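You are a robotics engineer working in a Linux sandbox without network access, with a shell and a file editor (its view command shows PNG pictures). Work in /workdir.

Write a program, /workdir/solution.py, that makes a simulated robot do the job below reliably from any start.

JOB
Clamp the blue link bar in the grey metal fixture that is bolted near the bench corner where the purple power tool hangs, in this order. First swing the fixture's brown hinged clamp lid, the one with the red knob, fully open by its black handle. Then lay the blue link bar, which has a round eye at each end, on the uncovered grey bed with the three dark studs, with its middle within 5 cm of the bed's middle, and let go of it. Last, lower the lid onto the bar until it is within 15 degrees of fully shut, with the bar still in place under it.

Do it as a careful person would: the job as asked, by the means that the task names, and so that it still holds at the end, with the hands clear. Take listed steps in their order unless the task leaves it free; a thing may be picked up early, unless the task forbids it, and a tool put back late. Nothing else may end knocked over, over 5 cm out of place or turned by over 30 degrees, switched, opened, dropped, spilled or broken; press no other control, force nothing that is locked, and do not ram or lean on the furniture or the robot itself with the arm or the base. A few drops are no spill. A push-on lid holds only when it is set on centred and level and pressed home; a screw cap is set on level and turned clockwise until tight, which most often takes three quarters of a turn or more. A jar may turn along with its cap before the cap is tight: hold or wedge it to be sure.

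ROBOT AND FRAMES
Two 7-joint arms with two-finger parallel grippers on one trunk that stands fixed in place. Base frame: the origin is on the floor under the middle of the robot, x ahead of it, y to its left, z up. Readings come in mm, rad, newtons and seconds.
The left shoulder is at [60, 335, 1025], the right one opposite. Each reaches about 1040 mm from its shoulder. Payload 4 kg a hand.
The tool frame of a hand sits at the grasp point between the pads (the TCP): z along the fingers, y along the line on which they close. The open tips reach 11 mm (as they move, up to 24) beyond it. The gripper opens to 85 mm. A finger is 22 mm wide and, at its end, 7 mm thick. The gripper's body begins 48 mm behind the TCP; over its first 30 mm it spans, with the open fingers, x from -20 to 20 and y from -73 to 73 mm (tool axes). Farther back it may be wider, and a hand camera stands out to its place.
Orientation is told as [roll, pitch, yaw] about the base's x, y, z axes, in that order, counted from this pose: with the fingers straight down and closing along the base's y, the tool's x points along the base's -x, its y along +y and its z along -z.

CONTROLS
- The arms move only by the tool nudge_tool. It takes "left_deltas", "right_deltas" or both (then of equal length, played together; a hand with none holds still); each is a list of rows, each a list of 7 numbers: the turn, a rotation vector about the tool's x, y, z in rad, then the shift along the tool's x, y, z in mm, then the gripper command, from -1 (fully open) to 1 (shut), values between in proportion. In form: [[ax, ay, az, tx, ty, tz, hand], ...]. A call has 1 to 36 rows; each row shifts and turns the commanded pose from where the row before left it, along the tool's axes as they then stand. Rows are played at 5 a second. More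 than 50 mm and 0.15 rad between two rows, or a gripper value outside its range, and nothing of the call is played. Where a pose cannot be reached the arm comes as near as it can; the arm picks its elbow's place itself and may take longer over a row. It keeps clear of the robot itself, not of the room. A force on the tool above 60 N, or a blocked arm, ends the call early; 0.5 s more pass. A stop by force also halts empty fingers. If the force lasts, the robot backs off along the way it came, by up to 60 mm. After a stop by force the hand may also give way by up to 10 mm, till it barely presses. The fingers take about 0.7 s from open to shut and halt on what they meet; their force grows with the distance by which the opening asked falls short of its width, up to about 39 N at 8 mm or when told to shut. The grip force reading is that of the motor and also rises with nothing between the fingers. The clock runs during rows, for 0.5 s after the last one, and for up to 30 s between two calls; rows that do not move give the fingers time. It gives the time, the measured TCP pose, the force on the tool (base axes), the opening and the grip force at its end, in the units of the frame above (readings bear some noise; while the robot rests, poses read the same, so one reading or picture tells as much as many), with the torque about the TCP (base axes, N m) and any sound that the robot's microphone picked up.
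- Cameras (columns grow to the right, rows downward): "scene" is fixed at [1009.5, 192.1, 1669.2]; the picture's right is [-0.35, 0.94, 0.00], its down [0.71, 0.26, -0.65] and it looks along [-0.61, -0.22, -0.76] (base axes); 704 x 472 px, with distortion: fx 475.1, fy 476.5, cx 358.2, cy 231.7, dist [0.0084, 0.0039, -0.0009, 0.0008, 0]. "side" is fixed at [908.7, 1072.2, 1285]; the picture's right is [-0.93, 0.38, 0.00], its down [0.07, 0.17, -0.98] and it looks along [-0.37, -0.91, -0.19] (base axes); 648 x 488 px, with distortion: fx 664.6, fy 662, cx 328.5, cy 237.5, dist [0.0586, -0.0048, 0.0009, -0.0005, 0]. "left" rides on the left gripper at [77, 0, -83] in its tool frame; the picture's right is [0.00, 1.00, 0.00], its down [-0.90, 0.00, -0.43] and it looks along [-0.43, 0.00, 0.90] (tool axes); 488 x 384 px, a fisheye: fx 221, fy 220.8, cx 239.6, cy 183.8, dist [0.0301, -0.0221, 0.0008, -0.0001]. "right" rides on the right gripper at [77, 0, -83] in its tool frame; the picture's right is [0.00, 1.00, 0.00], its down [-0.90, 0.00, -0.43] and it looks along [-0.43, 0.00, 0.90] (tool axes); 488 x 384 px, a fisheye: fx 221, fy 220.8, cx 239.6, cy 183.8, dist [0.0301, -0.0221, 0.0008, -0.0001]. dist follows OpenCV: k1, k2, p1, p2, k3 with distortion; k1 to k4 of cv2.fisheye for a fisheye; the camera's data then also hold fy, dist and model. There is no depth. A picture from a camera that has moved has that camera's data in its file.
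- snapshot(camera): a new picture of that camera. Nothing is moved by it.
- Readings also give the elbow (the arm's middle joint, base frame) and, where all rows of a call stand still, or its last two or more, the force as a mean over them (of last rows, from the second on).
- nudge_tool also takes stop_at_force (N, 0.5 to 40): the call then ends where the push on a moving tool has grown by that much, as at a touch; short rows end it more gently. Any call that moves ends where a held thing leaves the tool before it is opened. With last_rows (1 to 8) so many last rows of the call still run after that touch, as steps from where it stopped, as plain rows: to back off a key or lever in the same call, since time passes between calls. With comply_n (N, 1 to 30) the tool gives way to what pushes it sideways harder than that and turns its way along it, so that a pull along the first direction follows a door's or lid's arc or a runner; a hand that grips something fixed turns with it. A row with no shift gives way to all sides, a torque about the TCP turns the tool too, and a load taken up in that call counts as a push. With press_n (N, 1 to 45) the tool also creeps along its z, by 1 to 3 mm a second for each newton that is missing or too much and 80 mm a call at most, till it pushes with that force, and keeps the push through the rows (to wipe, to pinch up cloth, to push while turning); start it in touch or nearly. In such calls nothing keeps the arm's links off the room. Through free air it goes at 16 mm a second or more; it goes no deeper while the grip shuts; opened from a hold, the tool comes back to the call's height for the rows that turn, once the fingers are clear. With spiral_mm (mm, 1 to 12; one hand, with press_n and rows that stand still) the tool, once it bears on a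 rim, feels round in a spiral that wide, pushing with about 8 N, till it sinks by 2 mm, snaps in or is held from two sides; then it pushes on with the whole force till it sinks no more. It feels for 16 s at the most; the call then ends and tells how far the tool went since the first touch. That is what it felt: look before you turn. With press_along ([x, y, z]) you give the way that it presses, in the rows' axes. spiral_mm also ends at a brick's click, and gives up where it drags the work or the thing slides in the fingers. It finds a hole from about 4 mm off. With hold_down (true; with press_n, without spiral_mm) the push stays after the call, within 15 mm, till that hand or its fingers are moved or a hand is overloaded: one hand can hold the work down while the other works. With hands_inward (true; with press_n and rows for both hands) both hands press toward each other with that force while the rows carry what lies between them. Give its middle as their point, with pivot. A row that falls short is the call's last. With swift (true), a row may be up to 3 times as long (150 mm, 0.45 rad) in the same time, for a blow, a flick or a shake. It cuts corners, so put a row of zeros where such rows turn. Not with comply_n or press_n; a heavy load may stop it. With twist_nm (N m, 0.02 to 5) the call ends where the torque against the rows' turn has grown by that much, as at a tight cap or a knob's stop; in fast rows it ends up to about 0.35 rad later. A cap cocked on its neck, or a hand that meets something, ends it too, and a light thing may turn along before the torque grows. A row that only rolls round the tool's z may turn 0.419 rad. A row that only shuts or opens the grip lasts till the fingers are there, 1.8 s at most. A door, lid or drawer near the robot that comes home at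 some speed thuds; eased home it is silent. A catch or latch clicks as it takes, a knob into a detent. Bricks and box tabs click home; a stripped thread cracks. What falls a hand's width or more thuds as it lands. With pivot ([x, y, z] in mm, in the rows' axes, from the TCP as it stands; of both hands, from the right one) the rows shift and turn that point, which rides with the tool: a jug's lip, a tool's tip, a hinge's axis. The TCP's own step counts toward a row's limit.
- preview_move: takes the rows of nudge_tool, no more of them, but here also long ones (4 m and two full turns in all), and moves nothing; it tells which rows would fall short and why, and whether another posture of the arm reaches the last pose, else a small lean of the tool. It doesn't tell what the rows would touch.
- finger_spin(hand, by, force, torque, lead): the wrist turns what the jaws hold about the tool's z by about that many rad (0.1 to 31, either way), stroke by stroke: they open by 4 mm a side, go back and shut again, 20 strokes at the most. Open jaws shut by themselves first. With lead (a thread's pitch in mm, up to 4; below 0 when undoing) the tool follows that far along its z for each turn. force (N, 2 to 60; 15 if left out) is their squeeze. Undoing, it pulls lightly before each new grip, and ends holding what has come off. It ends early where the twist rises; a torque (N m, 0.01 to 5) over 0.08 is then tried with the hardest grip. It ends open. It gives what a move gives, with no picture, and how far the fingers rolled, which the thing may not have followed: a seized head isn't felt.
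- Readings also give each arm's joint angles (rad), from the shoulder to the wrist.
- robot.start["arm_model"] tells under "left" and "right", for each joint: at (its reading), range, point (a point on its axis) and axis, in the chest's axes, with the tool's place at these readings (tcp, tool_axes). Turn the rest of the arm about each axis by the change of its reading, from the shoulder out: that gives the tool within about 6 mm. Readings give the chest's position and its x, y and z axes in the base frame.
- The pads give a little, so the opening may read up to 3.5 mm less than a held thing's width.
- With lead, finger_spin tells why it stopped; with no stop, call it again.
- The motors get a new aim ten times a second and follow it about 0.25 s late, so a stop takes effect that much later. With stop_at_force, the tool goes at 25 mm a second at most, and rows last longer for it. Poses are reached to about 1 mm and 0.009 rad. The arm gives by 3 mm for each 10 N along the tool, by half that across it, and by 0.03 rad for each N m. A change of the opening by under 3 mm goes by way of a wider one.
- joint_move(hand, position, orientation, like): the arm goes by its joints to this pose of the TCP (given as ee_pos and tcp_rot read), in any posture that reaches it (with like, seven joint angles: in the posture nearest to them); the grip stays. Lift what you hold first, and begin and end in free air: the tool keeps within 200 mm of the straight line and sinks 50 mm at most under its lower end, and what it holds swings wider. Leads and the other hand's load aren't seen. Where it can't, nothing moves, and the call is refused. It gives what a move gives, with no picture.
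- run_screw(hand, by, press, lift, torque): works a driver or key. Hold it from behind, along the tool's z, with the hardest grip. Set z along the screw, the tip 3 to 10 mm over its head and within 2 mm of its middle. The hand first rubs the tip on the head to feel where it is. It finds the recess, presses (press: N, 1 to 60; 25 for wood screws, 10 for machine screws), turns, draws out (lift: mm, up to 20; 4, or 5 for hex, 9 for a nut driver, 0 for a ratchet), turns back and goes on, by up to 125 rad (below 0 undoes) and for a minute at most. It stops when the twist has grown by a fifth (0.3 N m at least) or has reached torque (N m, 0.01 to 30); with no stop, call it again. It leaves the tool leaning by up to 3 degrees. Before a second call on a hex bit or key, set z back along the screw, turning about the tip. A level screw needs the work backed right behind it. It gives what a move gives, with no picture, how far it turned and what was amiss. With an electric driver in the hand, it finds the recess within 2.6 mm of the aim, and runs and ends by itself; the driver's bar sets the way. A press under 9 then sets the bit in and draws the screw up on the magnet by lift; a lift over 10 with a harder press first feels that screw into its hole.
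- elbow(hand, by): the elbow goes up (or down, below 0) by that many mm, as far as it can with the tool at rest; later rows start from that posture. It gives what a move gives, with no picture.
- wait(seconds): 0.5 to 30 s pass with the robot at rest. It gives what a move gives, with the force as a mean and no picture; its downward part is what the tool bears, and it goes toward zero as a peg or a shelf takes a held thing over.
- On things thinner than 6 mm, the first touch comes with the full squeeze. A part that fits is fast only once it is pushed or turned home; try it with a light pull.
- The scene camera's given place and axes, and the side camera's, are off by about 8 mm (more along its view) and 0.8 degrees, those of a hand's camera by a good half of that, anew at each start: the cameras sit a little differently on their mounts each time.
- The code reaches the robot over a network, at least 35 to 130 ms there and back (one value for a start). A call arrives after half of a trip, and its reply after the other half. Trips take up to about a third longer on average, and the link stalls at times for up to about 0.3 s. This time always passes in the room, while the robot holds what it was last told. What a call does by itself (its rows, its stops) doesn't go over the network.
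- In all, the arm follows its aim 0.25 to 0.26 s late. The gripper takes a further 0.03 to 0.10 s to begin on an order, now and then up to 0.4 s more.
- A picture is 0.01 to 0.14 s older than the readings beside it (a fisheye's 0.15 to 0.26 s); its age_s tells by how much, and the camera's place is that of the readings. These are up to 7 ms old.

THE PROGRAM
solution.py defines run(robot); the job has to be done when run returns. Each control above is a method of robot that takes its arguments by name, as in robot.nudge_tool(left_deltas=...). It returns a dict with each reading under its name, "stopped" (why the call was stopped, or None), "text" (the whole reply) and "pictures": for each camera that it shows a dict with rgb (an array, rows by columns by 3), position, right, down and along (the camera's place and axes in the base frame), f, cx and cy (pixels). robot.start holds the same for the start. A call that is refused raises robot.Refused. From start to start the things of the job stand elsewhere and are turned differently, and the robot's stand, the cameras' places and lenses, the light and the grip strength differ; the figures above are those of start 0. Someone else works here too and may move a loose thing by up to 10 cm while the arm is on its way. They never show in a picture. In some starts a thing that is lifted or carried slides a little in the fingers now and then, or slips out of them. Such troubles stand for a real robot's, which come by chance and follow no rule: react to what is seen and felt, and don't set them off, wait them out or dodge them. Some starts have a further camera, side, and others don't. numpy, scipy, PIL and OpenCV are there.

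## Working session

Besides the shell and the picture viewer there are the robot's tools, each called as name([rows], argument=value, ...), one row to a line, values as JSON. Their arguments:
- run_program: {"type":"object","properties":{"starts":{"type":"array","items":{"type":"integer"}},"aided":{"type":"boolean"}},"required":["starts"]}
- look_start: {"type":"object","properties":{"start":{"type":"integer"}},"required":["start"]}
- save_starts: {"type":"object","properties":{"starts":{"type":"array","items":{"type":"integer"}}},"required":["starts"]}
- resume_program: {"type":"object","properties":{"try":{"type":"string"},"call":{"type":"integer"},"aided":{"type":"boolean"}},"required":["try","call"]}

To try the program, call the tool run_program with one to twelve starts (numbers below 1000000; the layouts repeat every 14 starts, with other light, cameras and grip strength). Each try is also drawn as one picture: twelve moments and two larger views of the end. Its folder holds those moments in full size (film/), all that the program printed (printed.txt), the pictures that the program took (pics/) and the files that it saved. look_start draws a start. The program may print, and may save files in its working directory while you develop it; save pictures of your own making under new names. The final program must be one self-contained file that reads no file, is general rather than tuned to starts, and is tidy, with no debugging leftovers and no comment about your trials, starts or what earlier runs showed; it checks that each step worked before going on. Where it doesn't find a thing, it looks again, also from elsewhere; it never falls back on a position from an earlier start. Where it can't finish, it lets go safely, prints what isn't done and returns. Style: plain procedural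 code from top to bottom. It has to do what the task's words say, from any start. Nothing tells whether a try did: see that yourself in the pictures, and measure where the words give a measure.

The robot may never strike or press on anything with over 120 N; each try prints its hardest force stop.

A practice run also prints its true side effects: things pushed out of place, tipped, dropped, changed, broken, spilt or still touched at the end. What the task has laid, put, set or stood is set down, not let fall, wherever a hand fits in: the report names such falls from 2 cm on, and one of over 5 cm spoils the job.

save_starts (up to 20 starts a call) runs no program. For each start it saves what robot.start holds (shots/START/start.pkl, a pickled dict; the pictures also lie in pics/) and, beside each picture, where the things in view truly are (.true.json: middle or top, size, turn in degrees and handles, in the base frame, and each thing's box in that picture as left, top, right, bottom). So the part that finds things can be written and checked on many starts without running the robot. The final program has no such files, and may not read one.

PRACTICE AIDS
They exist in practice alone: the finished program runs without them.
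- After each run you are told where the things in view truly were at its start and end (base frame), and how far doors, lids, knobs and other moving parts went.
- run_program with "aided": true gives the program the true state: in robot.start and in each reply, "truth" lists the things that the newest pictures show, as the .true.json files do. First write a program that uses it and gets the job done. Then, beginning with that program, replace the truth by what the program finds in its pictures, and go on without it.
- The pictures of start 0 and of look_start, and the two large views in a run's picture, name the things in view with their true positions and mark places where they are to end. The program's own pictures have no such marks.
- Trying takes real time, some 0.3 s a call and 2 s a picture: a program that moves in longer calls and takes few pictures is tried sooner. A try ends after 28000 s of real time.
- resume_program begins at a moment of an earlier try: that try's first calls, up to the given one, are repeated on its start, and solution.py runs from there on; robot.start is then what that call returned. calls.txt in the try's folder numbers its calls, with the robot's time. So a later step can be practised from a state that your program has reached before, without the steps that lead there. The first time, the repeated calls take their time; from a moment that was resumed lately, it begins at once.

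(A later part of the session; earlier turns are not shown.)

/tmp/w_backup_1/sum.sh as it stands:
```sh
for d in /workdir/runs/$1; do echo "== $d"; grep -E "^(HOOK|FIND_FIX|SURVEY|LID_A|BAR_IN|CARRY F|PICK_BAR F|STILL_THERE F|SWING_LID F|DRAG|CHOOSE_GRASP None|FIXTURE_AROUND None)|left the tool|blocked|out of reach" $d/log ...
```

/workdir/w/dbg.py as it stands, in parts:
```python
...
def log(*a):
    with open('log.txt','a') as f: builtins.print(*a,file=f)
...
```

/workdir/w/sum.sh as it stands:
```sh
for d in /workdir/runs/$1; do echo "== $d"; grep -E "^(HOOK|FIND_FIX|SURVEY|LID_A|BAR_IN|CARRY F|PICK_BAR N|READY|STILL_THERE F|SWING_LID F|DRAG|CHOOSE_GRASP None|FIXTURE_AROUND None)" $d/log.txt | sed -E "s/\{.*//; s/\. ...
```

run_program(starts=[201,202,203,204,205,206,207,208,209,210,211,212])

```text
start 201: the program ran to its end; ended at 227 s after 142 calls; force stops 0; side effects: none; picture: runs/015_start201/film.png
truly, at the start (base frame, mm): near fixture clamp middle [589.0, -75.0, 988.0], turned to -0.0 degrees (shut 0.0, open 95.0); link arm middle [731.0, 81.0, 907.0], turned 137.0 degrees; near fixture middle [641.0, -86.0, 970.0], turned -45.0 degrees; purple nutrunner bit middle [316.0, -244.0, 889.0], turned to 0.0 degrees (shut 0.0, open 360.0); blue link arm bush middle [700.0, 110.0, 920.0], slid to 0.0 (shut 0.0, open 10.0); angle nutrunner middle [471.0, -400.0, 826.0], turned -45.0 degrees; near fixture swing stop middle [747.0, -59.0, 1043.0], turned to -90.0 degrees (shut -90.0, open 0.0); sensor lead middle [729.0, -163.0, 931.0]; purple nutrunner trigger middle [558.0, -487.0, 857.0], turned to -0.0 degrees (shut 0.0, open 8.0)
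truly, at the end (base frame, mm): near fixture clamp middle [587.0, -73.0, 991.0], turned to 2.9 degrees (shut 0.0, open 95.0); link arm middle [643.0, -87.0, 981.0], turned 45.0 degrees; near fixture middle [641.0, -86.0, 970.0], turned -45.0 degrees; purple nutrunner bit middle [316.0, -244.0, 889.0], turned to 0.0 degrees (shut 0.0, open 360.0); angle nutrunner middle [471.0, -400.0, 826.0], turned -45.0 degrees; purple nutrunner trigger middle [558.0, -487.0, 857.0], turned to -0.0 degrees (shut 0.0, open 8.0)
truly, parts that move: near fixture clamp turns from 0 (shut) to 95 (open) degrees: -0 at the start, -0 to 95 on the way, 2.9 at the end; purple nutrunner bit turns from 0 (shut) to 360 (open) degrees: 0 at the start, 0 to 0 on the way, 0 at the end; blue link arm bush slides from 0 (shut) to 10 (open) mm: 0 at the start, 0 to 0 on the way, 0 at the end; near fixture swing stop turns from -90 (shut) to 0 (open) degrees: -90 at the start, -90 to -90 on the way, -90 at the end; purple nutrunner trigger turns from 0 (shut) to 8 (open) degrees: -0 at the start, -0 to -0 on the way, -0 at the end
Done: the lid rests on the bar, about 3 degrees from fully shut.

start 202: the program ran to its end; ended at 224 s after 142 calls; force stops 0; side effects: none; picture: runs/015_start202/film.png
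truly, at the start (base frame, mm): near fixture clamp middle [589.0, -75.0, 988.0], turned to -0.0 degrees (shut 0.0, open 95.0); link arm middle [688.0, 131.0, 907.0], turned -17.0 degrees; near fixture middle [641.0, -85.0, 970.0], turned -45.0 degrees; purple nutrunner bit middle [316.0, -244.0, 889.0], turned to 0.0 degrees (shut 0.0, open 360.0); near fixture swing stop middle [747.0, -59.0, 1043.0], turned to -90.0 degrees (shut -90.0, open 0.0); sensor lead middle [729.0, -163.0, 931.0]; angle nutrunner middle [471.0, -400.0, 826.0], turned -45.0 degrees; purple nutrunner trigger middle [558.0, -487.0, 857.0], turned to -0.0 degrees (shut 0.0, open 8.0)
truly, at the end (base frame, mm): near fixture clamp middle [587.0, -73.0, 991.0], turned to 2.9 degrees (shut 0.0, open 95.0); link arm middle [640.0, -90.0, 982.0], turned 44.0 degrees; near fixture middle [641.0, -85.0, 970.0], turned -45.0 degrees; purple nutrunner bit middle [316.0, -244.0, 889.0], turned to 0.0 degrees (shut 0.0, open 360.0); angle nutrunner middle [471.0, -400.0, 826.0], turned -45.0 degrees; purple nutrunner trigger middle [558.0, -487.0, 857.0], turned to -0.0 degrees (shut 0.0, open 8.0)
truly, parts that move: near fixture clamp turns from 0 (shut) to 95 (open) degrees: -0 at the start, -0 to 95 on the way, 2.9 at the end; purple nutrunner bit turns from 0 (shut) to 360 (open) degrees: 0 at the start, 0 to 0 on the way, 0 at the end; near fixture swing stop turns from -90 (shut) to 0 (open) degrees: -90 at the start, -90 to -90 on the way, -90 at the end; purple nutrunner trigger turns from 0 (shut) to 8 (open) degrees: -0 at the start, -0 to -0 on the way, -0 at the end; blue link arm bush slides from 0 (shut) to 10 (open) mm: 0 at the start, 0 to 0 on the way, 0 at the end
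Done: the lid rests on the bar, about 3 degrees from fully shut.

start 203: the program ran to its end; ended at 277 s after 179 calls; force stops 0; side effects: none; picture: runs/015_start203/film.png
truly, at the start (base frame, mm): near fixture clamp middle [589.0, -75.0, 988.0], turned to -0.0 degrees (shut 0.0, open 95.0); link arm middle [924.0, 280.0, 907.0], turned -56.0 degrees; near fixture middle [641.0, -85.0, 970.0], turned -45.0 degrees; purple nutrunner bit middle [316.0, -244.0, 889.0], turned to 0.0 degrees (shut 0.0, open 360.0); near fixture swing stop middle [747.0, -59.0, 1043.0], turned to -90.0 degrees (shut -90.0, open 0.0); sensor lead middle [729.0, -163.0, 931.0]; angle nutrunner middle [471.0, -400.0, 826.0], turned -45.0 degrees; purple nutrunner trigger middle [558.0, -487.0, 857.0], turned to -0.0 degrees (shut 0.0, open 8.0)
truly, at the end (base frame, mm): near fixture clamp middle [587.0, -73.0, 991.0], turned to 2.9 degrees (shut 0.0, open 95.0); link arm middle [641.0, -88.0, 981.0], turned 45.0 degrees; near fixture middle [641.0, -85.0, 970.0], turned -45.0 degrees; purple nutrunner bit middle [316.0, -244.0, 889.0], turned to 0.0 degrees (shut 0.0, open 360.0); angle nutrunner middle [471.0, -400.0, 826.0], turned -45.0 degrees; purple nutrunner trigger middle [558.0, -487.0, 857.0], turned to -0.0 degrees (shut 0.0, open 8.0)
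truly, parts that move: near fixture clamp turns from 0 (shut) to 95 (open) degrees: -0 at the start, -0 to 95 on the way, 2.9 at the end; purple nutrunner bit turns from 0 (shut) to 360 (open) degrees: 0 at the start, 0 to 0 on the way, 0 at the end; near fixture swing stop turns from -90 (shut) to 0 (open) degrees: -90 at the start, -90 to -90 on the way, -90 at the end; purple nutrunner trigger turns from 0 (shut) to 8 (open) degrees: -0 at the start, -0 to -0 on the way, -0 at the end; blue link arm bush slides from 0 (shut) to 10 (open) mm: 0 at the start, 0 to 0 on the way, 0 at the end
Done: the lid rests on the bar, about 4 degrees from fully shut.

start 204: the program ran to its end; ended at 222 s after 142 calls; force stops 0; side effects: none; picture: runs/015_start204/film.png
truly, at the start (base frame, mm): near fixture clamp middle [554.0, -39.0, 988.0], turned to -0.0 degrees (shut 0.0, open 95.0); link arm middle [707.0, 180.0, 907.0], turned 140.0 degrees; near fixture middle [606.0, -50.0, 970.0], turned -45.0 degrees; purple nutrunner bit middle [280.0, -209.0, 889.0], turned to 0.0 degrees (shut 0.0, open 360.0); near fixture swing stop middle [712.0, -23.0, 1043.0], turned to -90.0 degrees (shut -90.0, open 0.0); blue link arm bush middle [674.0, 207.0, 920.0], slid to 0.0 (shut 0.0, open 10.0)
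truly, at the end (base frame, mm): near fixture clamp middle [552.0, -38.0, 991.0], turned to 2.9 degrees (shut 0.0, open 95.0); link arm middle [607.0, -52.0, 982.0], turned 44.0 degrees; near fixture middle [606.0, -50.0, 970.0], turned -45.0 degrees; purple nutrunner bit middle [280.0, -209.0, 889.0], turned to 0.0 degrees (shut 0.0, open 360.0); angle nutrunner middle [436.0, -365.0, 826.0], turned -45.0 degrees; purple nutrunner trigger middle [523.0, -452.0, 857.0], turned to -0.0 degrees (shut 0.0, open 8.0)
truly, parts that move: near fixture clamp turns from 0 (shut) to 95 (open) degrees: -0 at the start, -0 to 95 on the way, 2.9 at the end; purple nutrunner bit turns from 0 (shut) to 360 (open) degrees: 0 at the start, 0 to 0 on the way, 0 at the end; near fixture swing stop turns from -90 (shut) to 0 (open) degrees: -90 at the start, -90 to -90 on the way, -90 at the end; blue link arm bush slides from 0 (shut) to 10 (open) mm: 0 at the start, 0 to 0 on the way, 0 at the end; purple nutrunner trigger turns from 0 (shut) to 8 (open) degrees: -0 at the start, -0 to -0 on the way, -0 at the end
Done: the lid rests on the bar, about 3 degrees from fully shut.

start 205: the program ran to its end; ended at 236 s after 162 calls; force stops 0; side effects: none; picture: runs/015_start205/film.png
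truly, at the start (base frame, mm): near fixture clamp middle [554.0, -39.0, 988.0], turned to -0.0 degrees (shut 0.0, open 95.0); link arm middle [811.0, 209.0, 907.0], turned 31.0 degrees; near fixture middle [606.0, -50.0, 970.0], turned -45.0 degrees; purple nutrunner bit middle [280.0, -209.0, 889.0], turned to 0.0 degrees (shut 0.0, open 360.0); near fixture swing stop middle [712.0, -23.0, 1043.0], turned to -90.0 degrees (shut -90.0, open 0.0); sensor lead middle [694.0, -128.0, 931.0]; angle nutrunner middle [436.0, -365.0, 826.0], turned -45.0 degrees
truly, at the end (base frame, mm): near fixture clamp middle [552.0, -38.0, 992.0], turned to 3.0 degrees (shut 0.0, open 95.0); link arm middle [606.0, -53.0, 981.0], turned 47.0 degrees; near fixture middle [606.0, -50.0, 970.0], turned -45.0 degrees; purple nutrunner bit middle [280.0, -209.0, 889.0], turned to 0.0 degrees (shut 0.0, open 360.0); angle nutrunner middle [436.0, -365.0, 826.0], turned -45.0 degrees; purple nutrunner trigger middle [523.0, -452.0, 857.0], turned to -0.0 degrees (shut 0.0, open 8.0)
truly, parts that move: near fixture clamp turns from 0 (shut) to 95 (open) degrees: -0 at the start, -0 to 95 on the way, 3 at the end; purple nutrunner bit turns from 0 (shut) to 360 (open) degrees: 0 at the start, 0 to 0 on the way, 0 at the end; near fixture swing stop turns from -90 (shut) to 0 (open) degrees: -90 at the start, -90 to -90 on the way, -90 at the end; blue link arm bush slides from 0 (shut) to 10 (open) mm: 0 at the start, 0 to 0 on the way, 0 at the end; purple nutrunner trigger turns from 0 (shut) to 8 (open) degrees: -0 at the start, -0 to -0 on the way, -0 at the end
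Done: the lid rests on the bar, about 4 degrees from fully shut.

start 206: the program ran to its end; ended at 216 s after 142 calls; force stops 0; side effects: none; picture: runs/015_start206/film.png
truly, at the start (base frame, mm): near fixture clamp middle [589.0, -4.0, 988.0], turned to -0.0 degrees (shut 0.0, open 95.0); link arm middle [814.0, 236.0, 907.0], turned 63.0 degrees; near fixture middle [641.0, -15.0, 970.0], turned -45.0 degrees; purple nutrunner bit middle [316.0, -174.0, 889.0], turned to 0.0 degrees (shut 0.0, open 360.0); near fixture swing stop middle [747.0, 12.0, 1043.0], turned to -90.0 degrees (shut -90.0, open 0.0); angle nutrunner middle [471.0, -329.0, 826.0], turned -45.0 degrees; sensor lead middle [729.0, -92.0, 931.0]
truly, at the end (base frame, mm): near fixture clamp middle [587.0, -2.0, 992.0], turned to 2.9 degrees (shut 0.0, open 95.0); link arm middle [640.0, -18.0, 981.0], turned 46.0 degrees; near fixture middle [641.0, -15.0, 970.0], turned -45.0 degrees; purple nutrunner bit middle [316.0, -174.0, 889.0], turned to 0.0 degrees (shut 0.0, open 360.0); angle nutrunner middle [471.0, -329.0, 826.0], turned -45.0 degrees; purple nutrunner trigger middle [558.0, -416.0, 857.0], turned to -0.0 degrees (shut 0.0, open 8.0)
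truly, parts that move: near fixture clamp turns from 0 (shut) to 95 (open) degrees: -0 at the start, -0 to 95 on the way, 2.9 at the end; purple nutrunner bit turns from 0 (shut) to 360 (open) degrees: 0 at the start, 0 to 0 on the way, 0 at the end; near fixture swing stop turns from -90 (shut) to 0 (open) degrees: -90 at the start, -90 to -90 on the way, -90 at the end; blue link arm bush slides from 0 (shut) to 10 (open) mm: 0 at the start, 0 to 0 on the way, 0 at the end; purple nutrunner trigger turns from 0 (shut) to 8 (open) degrees: -0 at the start, -0 to -0 on the way, -0 at the end
Done: the lid rests on the bar, about 4 degrees from fully shut.

start 207: the program ran to its end; ended at 228 s after 143 calls; force stops 0; side effects: none; picture: runs/015_start207/film.png
truly, at the start (base frame, mm): near fixture clamp middle [554.0, -39.0, 988.0], turned to -0.0 degrees (shut 0.0, open 95.0); link arm middle [618.0, 133.0, 907.0], turned -137.0 degrees; near fixture middle [606.0, -50.0, 970.0], turned -45.0 degrees; purple nutrunner bit middle [280.0, -209.0, 889.0], turned to 0.0 degrees (shut 0.0, open 360.0); blue link arm bush middle [586.0, 103.0, 920.0], slid to 0.0 (shut 0.0, open 10.0); angle nutrunner middle [436.0, -365.0, 826.0], turned -45.0 degrees; near fixture swing stop middle [712.0, -23.0, 1043.0], turned to -90.0 degrees (shut -90.0, open 0.0); sensor lead middle [694.0, -128.0, 931.0]; purple nutrunner trigger middle [523.0, -452.0, 857.0], turned to -0.0 degrees (shut 0.0, open 8.0)
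truly, at the end (base frame, mm): near fixture clamp middle [552.0, -38.0, 991.0], turned to 2.9 degrees (shut 0.0, open 95.0); link arm middle [607.0, -52.0, 981.0], turned 45.0 degrees; near fixture middle [606.0, -50.0, 970.0], turned -45.0 degrees; purple nutrunner bit middle [280.0, -209.0, 889.0], turned to 0.0 degrees (shut 0.0, open 360.0); angle nutrunner middle [436.0, -365.0, 826.0], turned -45.0 degrees; purple nutrunner trigger middle [523.0, -452.0, 857.0], turned to -0.0 degrees (shut 0.0, open 8.0)
truly, parts that move: near fixture clamp turns from 0 (shut) to 95 (open) degrees: -0 at the start, -0 to 95 on the way, 2.9 at the end; purple nutrunner bit turns from 0 (shut) to 360 (open) degrees: 0 at the start, 0 to 0 on the way, 0 at the end; blue link arm bush slides from 0 (shut) to 10 (open) mm: 0 at the start, 0 to 0 on the way, 0 at the end; near fixture swing stop turns from -90 (shut) to 0 (open) degrees: -90 at the start, -90 to -90 on the way, -90 at the end; purple nutrunner trigger turns from 0 (shut) to 8 (open) degrees: -0 at the start, -0 to -0 on the way, -0 at the end
Done: the lid rests on the bar, about 4 degrees from fully shut.

start 208: the program ran to its end; ended at 264 s after 179 calls; force stops 0; side effects: none; picture: runs/015_start208/film.png
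truly, at the start (base frame, mm): near fixture clamp middle [554.0, -40.0, 988.0], turned to -0.0 degrees (shut 0.0, open 95.0); link arm middle [883.0, 236.0, 907.0], turned -132.0 degrees; near fixture middle [606.0, -50.0, 970.0], turned -45.0 degrees; purple nutrunner bit middle [280.0, -209.0, 889.0], turned to 0.0 degrees (shut 0.0, open 360.0); near fixture swing stop middle [712.0, -24.0, 1043.0], turned to -90.0 degrees (shut -90.0, open 0.0); sensor lead middle [694.0, -128.0, 931.0]; angle nutrunner middle [436.0, -365.0, 826.0], turned -45.0 degrees
truly, at the end (base frame, mm): near fixture clamp middle [552.0, -38.0, 991.0], turned to 2.9 degrees (shut 0.0, open 95.0); link arm middle [607.0, -53.0, 981.0], turned 45.0 degrees; near fixture middle [606.0, -50.0, 970.0], turned -45.0 degrees; purple nutrunner bit middle [280.0, -209.0, 889.0], turned to 0.0 degrees (shut 0.0, open 360.0); angle nutrunner middle [436.0, -365.0, 826.0], turned -45.0 degrees; purple nutrunner trigger middle [523.0, -452.0, 857.0], turned to -0.0 degrees (shut 0.0, open 8.0)
truly, parts that move: near fixture clamp turns from 0 (shut) to 95 (open) degrees: -0 at the start, -0 to 95 on the way, 2.9 at the end; purple nutrunner bit turns from 0 (shut) to 360 (open) degrees: 0 at the start, 0 to 0 on the way, 0 at the end; near fixture swing stop turns from -90 (shut) to 0 (open) degrees: -90 at the start, -90 to -90 on the way, -90 at the end; blue link arm bush slides from 0 (shut) to 10 (open) mm: 0 at the start, 0 to 0 on the way, 0 at the end; purple nutrunner trigger turns from 0 (shut) to 8 (open) degrees: -0 at the start, -0 to -0 on the way, -0 at the end
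Done: the lid rests on the bar, about 3 degrees from fully shut.

start 209: the program ran to its end; ended at 244 s after 162 calls; force stops 0; side effects: none; picture: runs/015_start209/film.png
truly, at the start (base frame, mm): near fixture clamp middle [589.0, -75.0, 988.0], turned to -0.0 degrees (shut 0.0, open 95.0); link arm middle [781.0, 146.0, 907.0], turned -71.0 degrees; near fixture middle [641.0, -86.0, 970.0], turned -45.0 degrees; purple nutrunner bit middle [316.0, -244.0, 889.0], turned to 0.0 degrees (shut 0.0, open 360.0); near fixture swing stop middle [747.0, -59.0, 1043.0], turned to -90.0 degrees (shut -90.0, open 0.0)
truly, at the end (base frame, mm): near fixture clamp middle [587.0, -73.0, 991.0], turned to 2.9 degrees (shut 0.0, open 95.0); link arm middle [641.0, -89.0, 981.0], turned 45.0 degrees; near fixture middle [641.0, -86.0, 970.0], turned -45.0 degrees; purple nutrunner bit middle [316.0, -244.0, 889.0], turned to 0.0 degrees (shut 0.0, open 360.0); angle nutrunner middle [471.0, -400.0, 826.0], turned -45.0 degrees; purple nutrunner trigger middle [558.0, -487.0, 857.0], turned to -0.0 degrees (shut 0.0, open 8.0)
truly, parts that move: near fixture clamp turns from 0 (shut) to 95 (open) degrees: -0 at the start, -0 to 95 on the way, 2.9 at the end; purple nutrunner bit turns from 0 (shut) to 360 (open) degrees: 0 at the start, 0 to 0 on the way, 0 at the end; near fixture swing stop turns from -90 (shut) to 0 (open) degrees: -90 at the start, -90 to -90 on the way, -90 at the end; blue link arm bush slides from 0 (shut) to 10 (open) mm: 0 at the start, 0 to 0 on the way, 0 at the end; purple nutrunner trigger turns from 0 (shut) to 8 (open) degrees: -0 at the start, -0 to -0 on the way, -0 at the end
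Done: the lid rests on the bar, about 3 degrees from fully shut.

start 210: the program ran to its end; ended at 547 s after 396 calls; force stops 0; side effects: none; picture: runs/015_start210/film.png
truly, at the start (base frame, mm): near fixture clamp middle [589.0, -75.0, 988.0], turned to -0.0 degrees (shut 0.0, open 95.0); link arm middle [690.0, 135.0, 907.0], turned 40.0 degrees; near fixture middle [641.0, -85.0, 970.0], turned -45.0 degrees; purple nutrunner bit middle [316.0, -244.0, 889.0], turned to 0.0 degrees (shut 0.0, open 360.0); near fixture swing stop middle [747.0, -59.0, 1043.0], turned to -90.0 degrees (shut -90.0, open 0.0); blue link arm bush middle [723.0, 163.0, 920.0], slid to 0.0 (shut 0.0, open 10.0); sensor lead middle [729.0, -163.0, 931.0]; angle nutrunner middle [471.0, -400.0, 826.0], turned -45.0 degrees; purple nutrunner trigger middle [558.0, -487.0, 857.0], turned to -0.0 degrees (shut 0.0, open 8.0)
truly, at the end (base frame, mm): near fixture clamp middle [587.0, -73.0, 991.0], turned to 2.9 degrees (shut 0.0, open 95.0); link arm middle [639.0, -91.0, 981.0], turned 46.0 degrees; near fixture middle [641.0, -85.0, 970.0], turned -45.0 degrees; purple nutrunner bit middle [316.0, -244.0, 889.0], turned to 0.0 degrees (shut 0.0, open 360.0); angle nutrunner middle [471.0, -400.0, 826.0], turned -45.0 degrees; purple nutrunner trigger middle [558.0, -487.0, 857.0], turned to -0.0 degrees (shut 0.0, open 8.0)
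truly, parts that move: near fixture clamp turns from 0 (shut) to 95 (open) degrees: -0 at the start, -0 to 95 on the way, 2.9 at the end; purple nutrunner bit turns from 0 (shut) to 360 (open) degrees: 0 at the start, 0 to 0 on the way, 0 at the end; near fixture swing stop turns from -90 (shut) to 0 (open) degrees: -90 at the start, -90 to -90 on the way, -90 at the end; blue link arm bush slides from 0 (shut) to 10 (open) mm: 0 at the start, 0 to 0 on the way, 0 at the end; purple nutrunner trigger turns from 0 (shut) to 8 (open) degrees: -0 at the start, -0 to -0 on the way, -0 at the end
Done: the lid rests on the bar, about 2 degrees from fully shut.

start 211: the program ran to its end; ended at 275 s after 179 calls; force stops 0; side effects: none; picture: runs/015_start211/film.png
truly, at the start (base frame, mm): near fixture clamp middle [589.0, -4.0, 988.0], turned to -0.0 degrees (shut 0.0, open 95.0); link arm middle [853.0, 229.0, 907.0], turned -151.0 degrees; near fixture middle [641.0, -15.0, 970.0], turned -45.0 degrees; purple nutrunner bit middle [316.0, -174.0, 889.0], turned to 0.0 degrees (shut 0.0, open 360.0); angle nutrunner middle [471.0, -330.0, 826.0], turned -45.0 degrees; near fixture swing stop middle [747.0, 12.0, 1043.0], turned to -90.0 degrees (shut -90.0, open 0.0); sensor lead middle [729.0, -92.0, 931.0]
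truly, at the end (base frame, mm): near fixture clamp middle [587.0, -3.0, 991.0], turned to 2.9 degrees (shut 0.0, open 95.0); link arm middle [643.0, -16.0, 982.0], turned 44.0 degrees; near fixture middle [641.0, -15.0, 970.0], turned -45.0 degrees; purple nutrunner bit middle [316.0, -174.0, 889.0], turned to 0.0 degrees (shut 0.0, open 360.0); angle nutrunner middle [471.0, -330.0, 826.0], turned -45.0 degrees; purple nutrunner trigger middle [558.0, -417.0, 857.0], turned to -0.0 degrees (shut 0.0, open 8.0)
truly, parts that move: near fixture clamp turns from 0 (shut) to 95 (open) degrees: -0 at the start, -0 to 95 on the way, 2.9 at the end; purple nutrunner bit turns from 0 (shut) to 360 (open) degrees: 0 at the start, 0 to 0 on the way, 0 at the end; near fixture swing stop turns from -90 (shut) to 0 (open) degrees: -90 at the start, -90 to -90 on the way, -90 at the end; blue link arm bush slides from 0 (shut) to 10 (open) mm: 0 at the start, 0 to 0 on the way, 0 at the end; purple nutrunner trigger turns from 0 (shut) to 8 (open) degrees: -0 at the start, -0 to -0 on the way, -0 at the end
Done: the lid rests on the bar, about 2 degrees from fully shut.

start 212: the program ran to its end; ended at 266 s after 177 calls; force stops 0; side effects: none; picture: runs/015_start212/film.png
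truly, at the start (base frame, mm): near fixture clamp middle [554.0, -39.0, 988.0], turned to -0.0 degrees (shut 0.0, open 95.0); link arm middle [750.0, 198.0, 907.0], turned 121.0 degrees; near fixture middle [606.0, -50.0, 970.0], turned -45.0 degrees; purple nutrunner bit middle [280.0, -209.0, 889.0], turned to 0.0 degrees (shut 0.0, open 360.0); near fixture swing stop middle [712.0, -23.0, 1043.0], turned to -90.0 degrees (shut -90.0, open 0.0); sensor lead middle [694.0, -128.0, 931.0]; angle nutrunner middle [436.0, -365.0, 826.0], turned -45.0 degrees; purple nutrunner trigger middle [523.0, -452.0, 857.0], turned to -0.0 degrees (shut 0.0, open 8.0); black sensor bracket middle [843.0, -171.0, 1003.0], turned -45.0 degrees
truly, at the end (base frame, mm): near fixture clamp middle [552.0, -38.0, 991.0], turned to 2.9 degrees (shut 0.0, open 95.0); link arm middle [604.0, -55.0, 982.0], turned 45.0 degrees; near fixture middle [606.0, -50.0, 970.0], turned -45.0 degrees; purple nutrunner bit middle [280.0, -209.0, 889.0], turned to 0.0 degrees (shut 0.0, open 360.0); angle nutrunner middle [436.0, -365.0, 826.0], turned -45.0 degrees; purple nutrunner trigger middle [523.0, -452.0, 857.0], turned to -0.0 degrees (shut 0.0, open 8.0)
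truly, parts that move: near fixture clamp turns from 0 (shut) to 95 (open) degrees: -0 at the start, -0 to 95 on the way, 2.9 at the end; purple nutrunner bit turns from 0 (shut) to 360 (open) degrees: 0 at the start, 0 to 0 on the way, 0 at the end; near fixture swing stop turns from -90 (shut) to 0 (open) degrees: -90 at the start, -90 to -90 on the way, -90 at the end; purple nutrunner trigger turns from 0 (shut) to 8 (open) degrees: -0 at the start, -0 to -0 on the way, -0 at the end; blue link arm bush slides from 0 (shut) to 10 (open) mm: 0 at the start, 0 to 0 on the way, 0 at the end
Done: the lid rests on the bar, about 3 degrees from fully shut.
```

```bash
cd /workdir; cat > w/stat.py <<'EOF'
import glob,re,sys,numpy as np
for d in sorted(glob.glob('/workdir/runs/'+sys.argv[1])):
    L=open(d+'/log.txt').read(); m={'l':(0,''),'r':(0,'')}; J=[]
    for n,h,F,j in re.findall(r'#(\d+) ([lr])\d+ t\S+ p\[.*?\] F(\[.*?\]) w\S+ j(\[.*?\])',L):
        f=np.linalg.norm(eval(F)); m[h]=max(m[h],(round(float(f)),n)); J.append(eval(j))
    J=np.array(J); c=lambda s:len(re.findall(s,L))
    print(d[-8:],m,'j5',abs(J[:,0]).max(),'j6min',J[:,1].min(),'j7',abs(J[:,2]).max(),'slip',c('left the tool'),'moved',c('STILL_THERE F'),'ready',c('READY'),'drag',c('DRAG'),'blk',c('blocked'),'reach',c('out of reach'),'leant',c('leant'),'jm',c('JOINT_M'),'none',c('(SURVEY|BAR_IN|AROUND) None'),'thud',c('thud'),'side',len(glob.glob(d+'/pics/000_side.png')))
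EOF
python3 w/stat.py '015_*'; bash w/sum.sh 015_start210 | cut -c1-60; grep -h -o "\['[^]]*" runs/015_*/log.txt | sed -E 's/[0-9]+/N/g' | cut -c1-90 | sort | uniq -c | sort -rn | head
```

```text
start201 {'l': (2, '99'), 'r': (16, '124')} j5 65 j6min 65 j7 153 slip 0 moved 0 ready 0 drag 0 blk 0 reach 0 leant 0 jm 0 none 0 thud 0 side 1
start202 {'l': (2, '99'), 'r': (15, '27')} j5 57 j6min 66 j7 151 slip 0 moved 0 ready 0 drag 0 blk 0 reach 0 leant 0 jm 0 none 0 thud 0 side 1
start203 {'l': (2, '74'), 'r': (14, '161')} j5 61 j6min 10 j7 159 slip 0 moved 0 ready 1 drag 0 blk 0 reach 0 leant 0 jm 0 none 0 thud 0 side 1
start204 {'l': (2, '81'), 'r': (14, '27')} j5 42 j6min 57 j7 149 slip 0 moved 0 ready 0 drag 0 blk 0 reach 0 leant 0 jm 0 none 0 thud 0 side 1
start205 {'l': (2, '74'), 'r': (14, '27')} j5 52 j6min 53 j7 157 slip 0 moved 1 ready 0 drag 0 blk 0 reach 0 leant 0 jm 0 none 0 thud 0 side 1
start206 {'l': (4, '101'), 'r': (16, '27')} j5 41 j6min 52 j7 144 slip 0 moved 0 ready 0 drag 0 blk 0 reach 0 leant 0 jm 0 none 0 thud 0 side 1
start207 {'l': (2, '88'), 'r': (15, '35')} j5 61 j6min 58 j7 145 slip 0 moved 0 ready 0 drag 0 blk 0 reach 0 leant 0 jm 0 none 0 thud 0 side 1
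start208 {'l': (2, '85'), 'r': (13, '28')} j5 41 j6min 16 j7 150 slip 0 moved 0 ready 1 drag 0 blk 0 reach 0 leant 0 jm 0 none 0 thud 0 side 1
start209 {'l': (2, '63'), 'r': (14, '27')} j5 41 j6min 63 j7 150 slip 0 moved 1 ready 0 drag 0 blk 0 reach 0 leant 0 jm 0 none 0 thud 0 side 1
start210 {'l': (4, '253'), 'r': (13, '377')} j5 58 j6min 0 j7 153 slip 2 moved 0 ready 6 drag 0 blk 0 reach 0 leant 0 jm 0 none 1 thud 0 side 1
start211 {'l': (2, '93'), 'r': (13, '27')} j5 45 j6min 56 j7 145 slip 0 moved 0 ready 1 drag 0 blk 0 reach 0 leant 0 jm 0 none 0 thud 0 side 1
start212 {'l': (2, '81'), 'r': (14, '35')} j5 60 j6min 57 j7 148 slip 1 moved 0 ready 0 drag 0 blk 0 reach 0 leant 0 jm 0 none 0 thud 0 side 1
== /workdir/runs/015_start210
FIND_FIXTURE [[505.7,-71.1,944.3] yaw-45.1 tilt0] 
LID_ANGLE (97,pic) 
B yaw40.4 tilt0]F[-15,277,-36] 
CARRY False 
B yaw31.1 tilt8.5]F[92,289,-28] 
B yaw30.6 tilt60.1]F[45,277,-28] 
B yaw-42.8 tilt89.8]F[38,278,-28] 
CARRY False 
B yaw-38.9 tilt89.8]F[37,279,-31] 
CARRY False 
B yaw-8.8 tilt31.7]F[65,248,-25] 
BAR_IN None 
B yaw-9.5 tilt60.1]F[42,279,-29] 
B yaw-19.6 tilt0]F[40,280,-36] 
B yaw46 tilt20]F[108,80,38] 
LID_ANGLE (2,pic) 
slips 2 blocked 0 reach 0 leant 0
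     72 ['stopped in row N (left hand): the force on the tool changed by as much as was asked; the
     49 ['stopped in row N (right hand): the force on the tool changed by as much as was asked; th
      3 ['stopped in row N (left hand): the held thing left the tool; the commanded pose is now th
```

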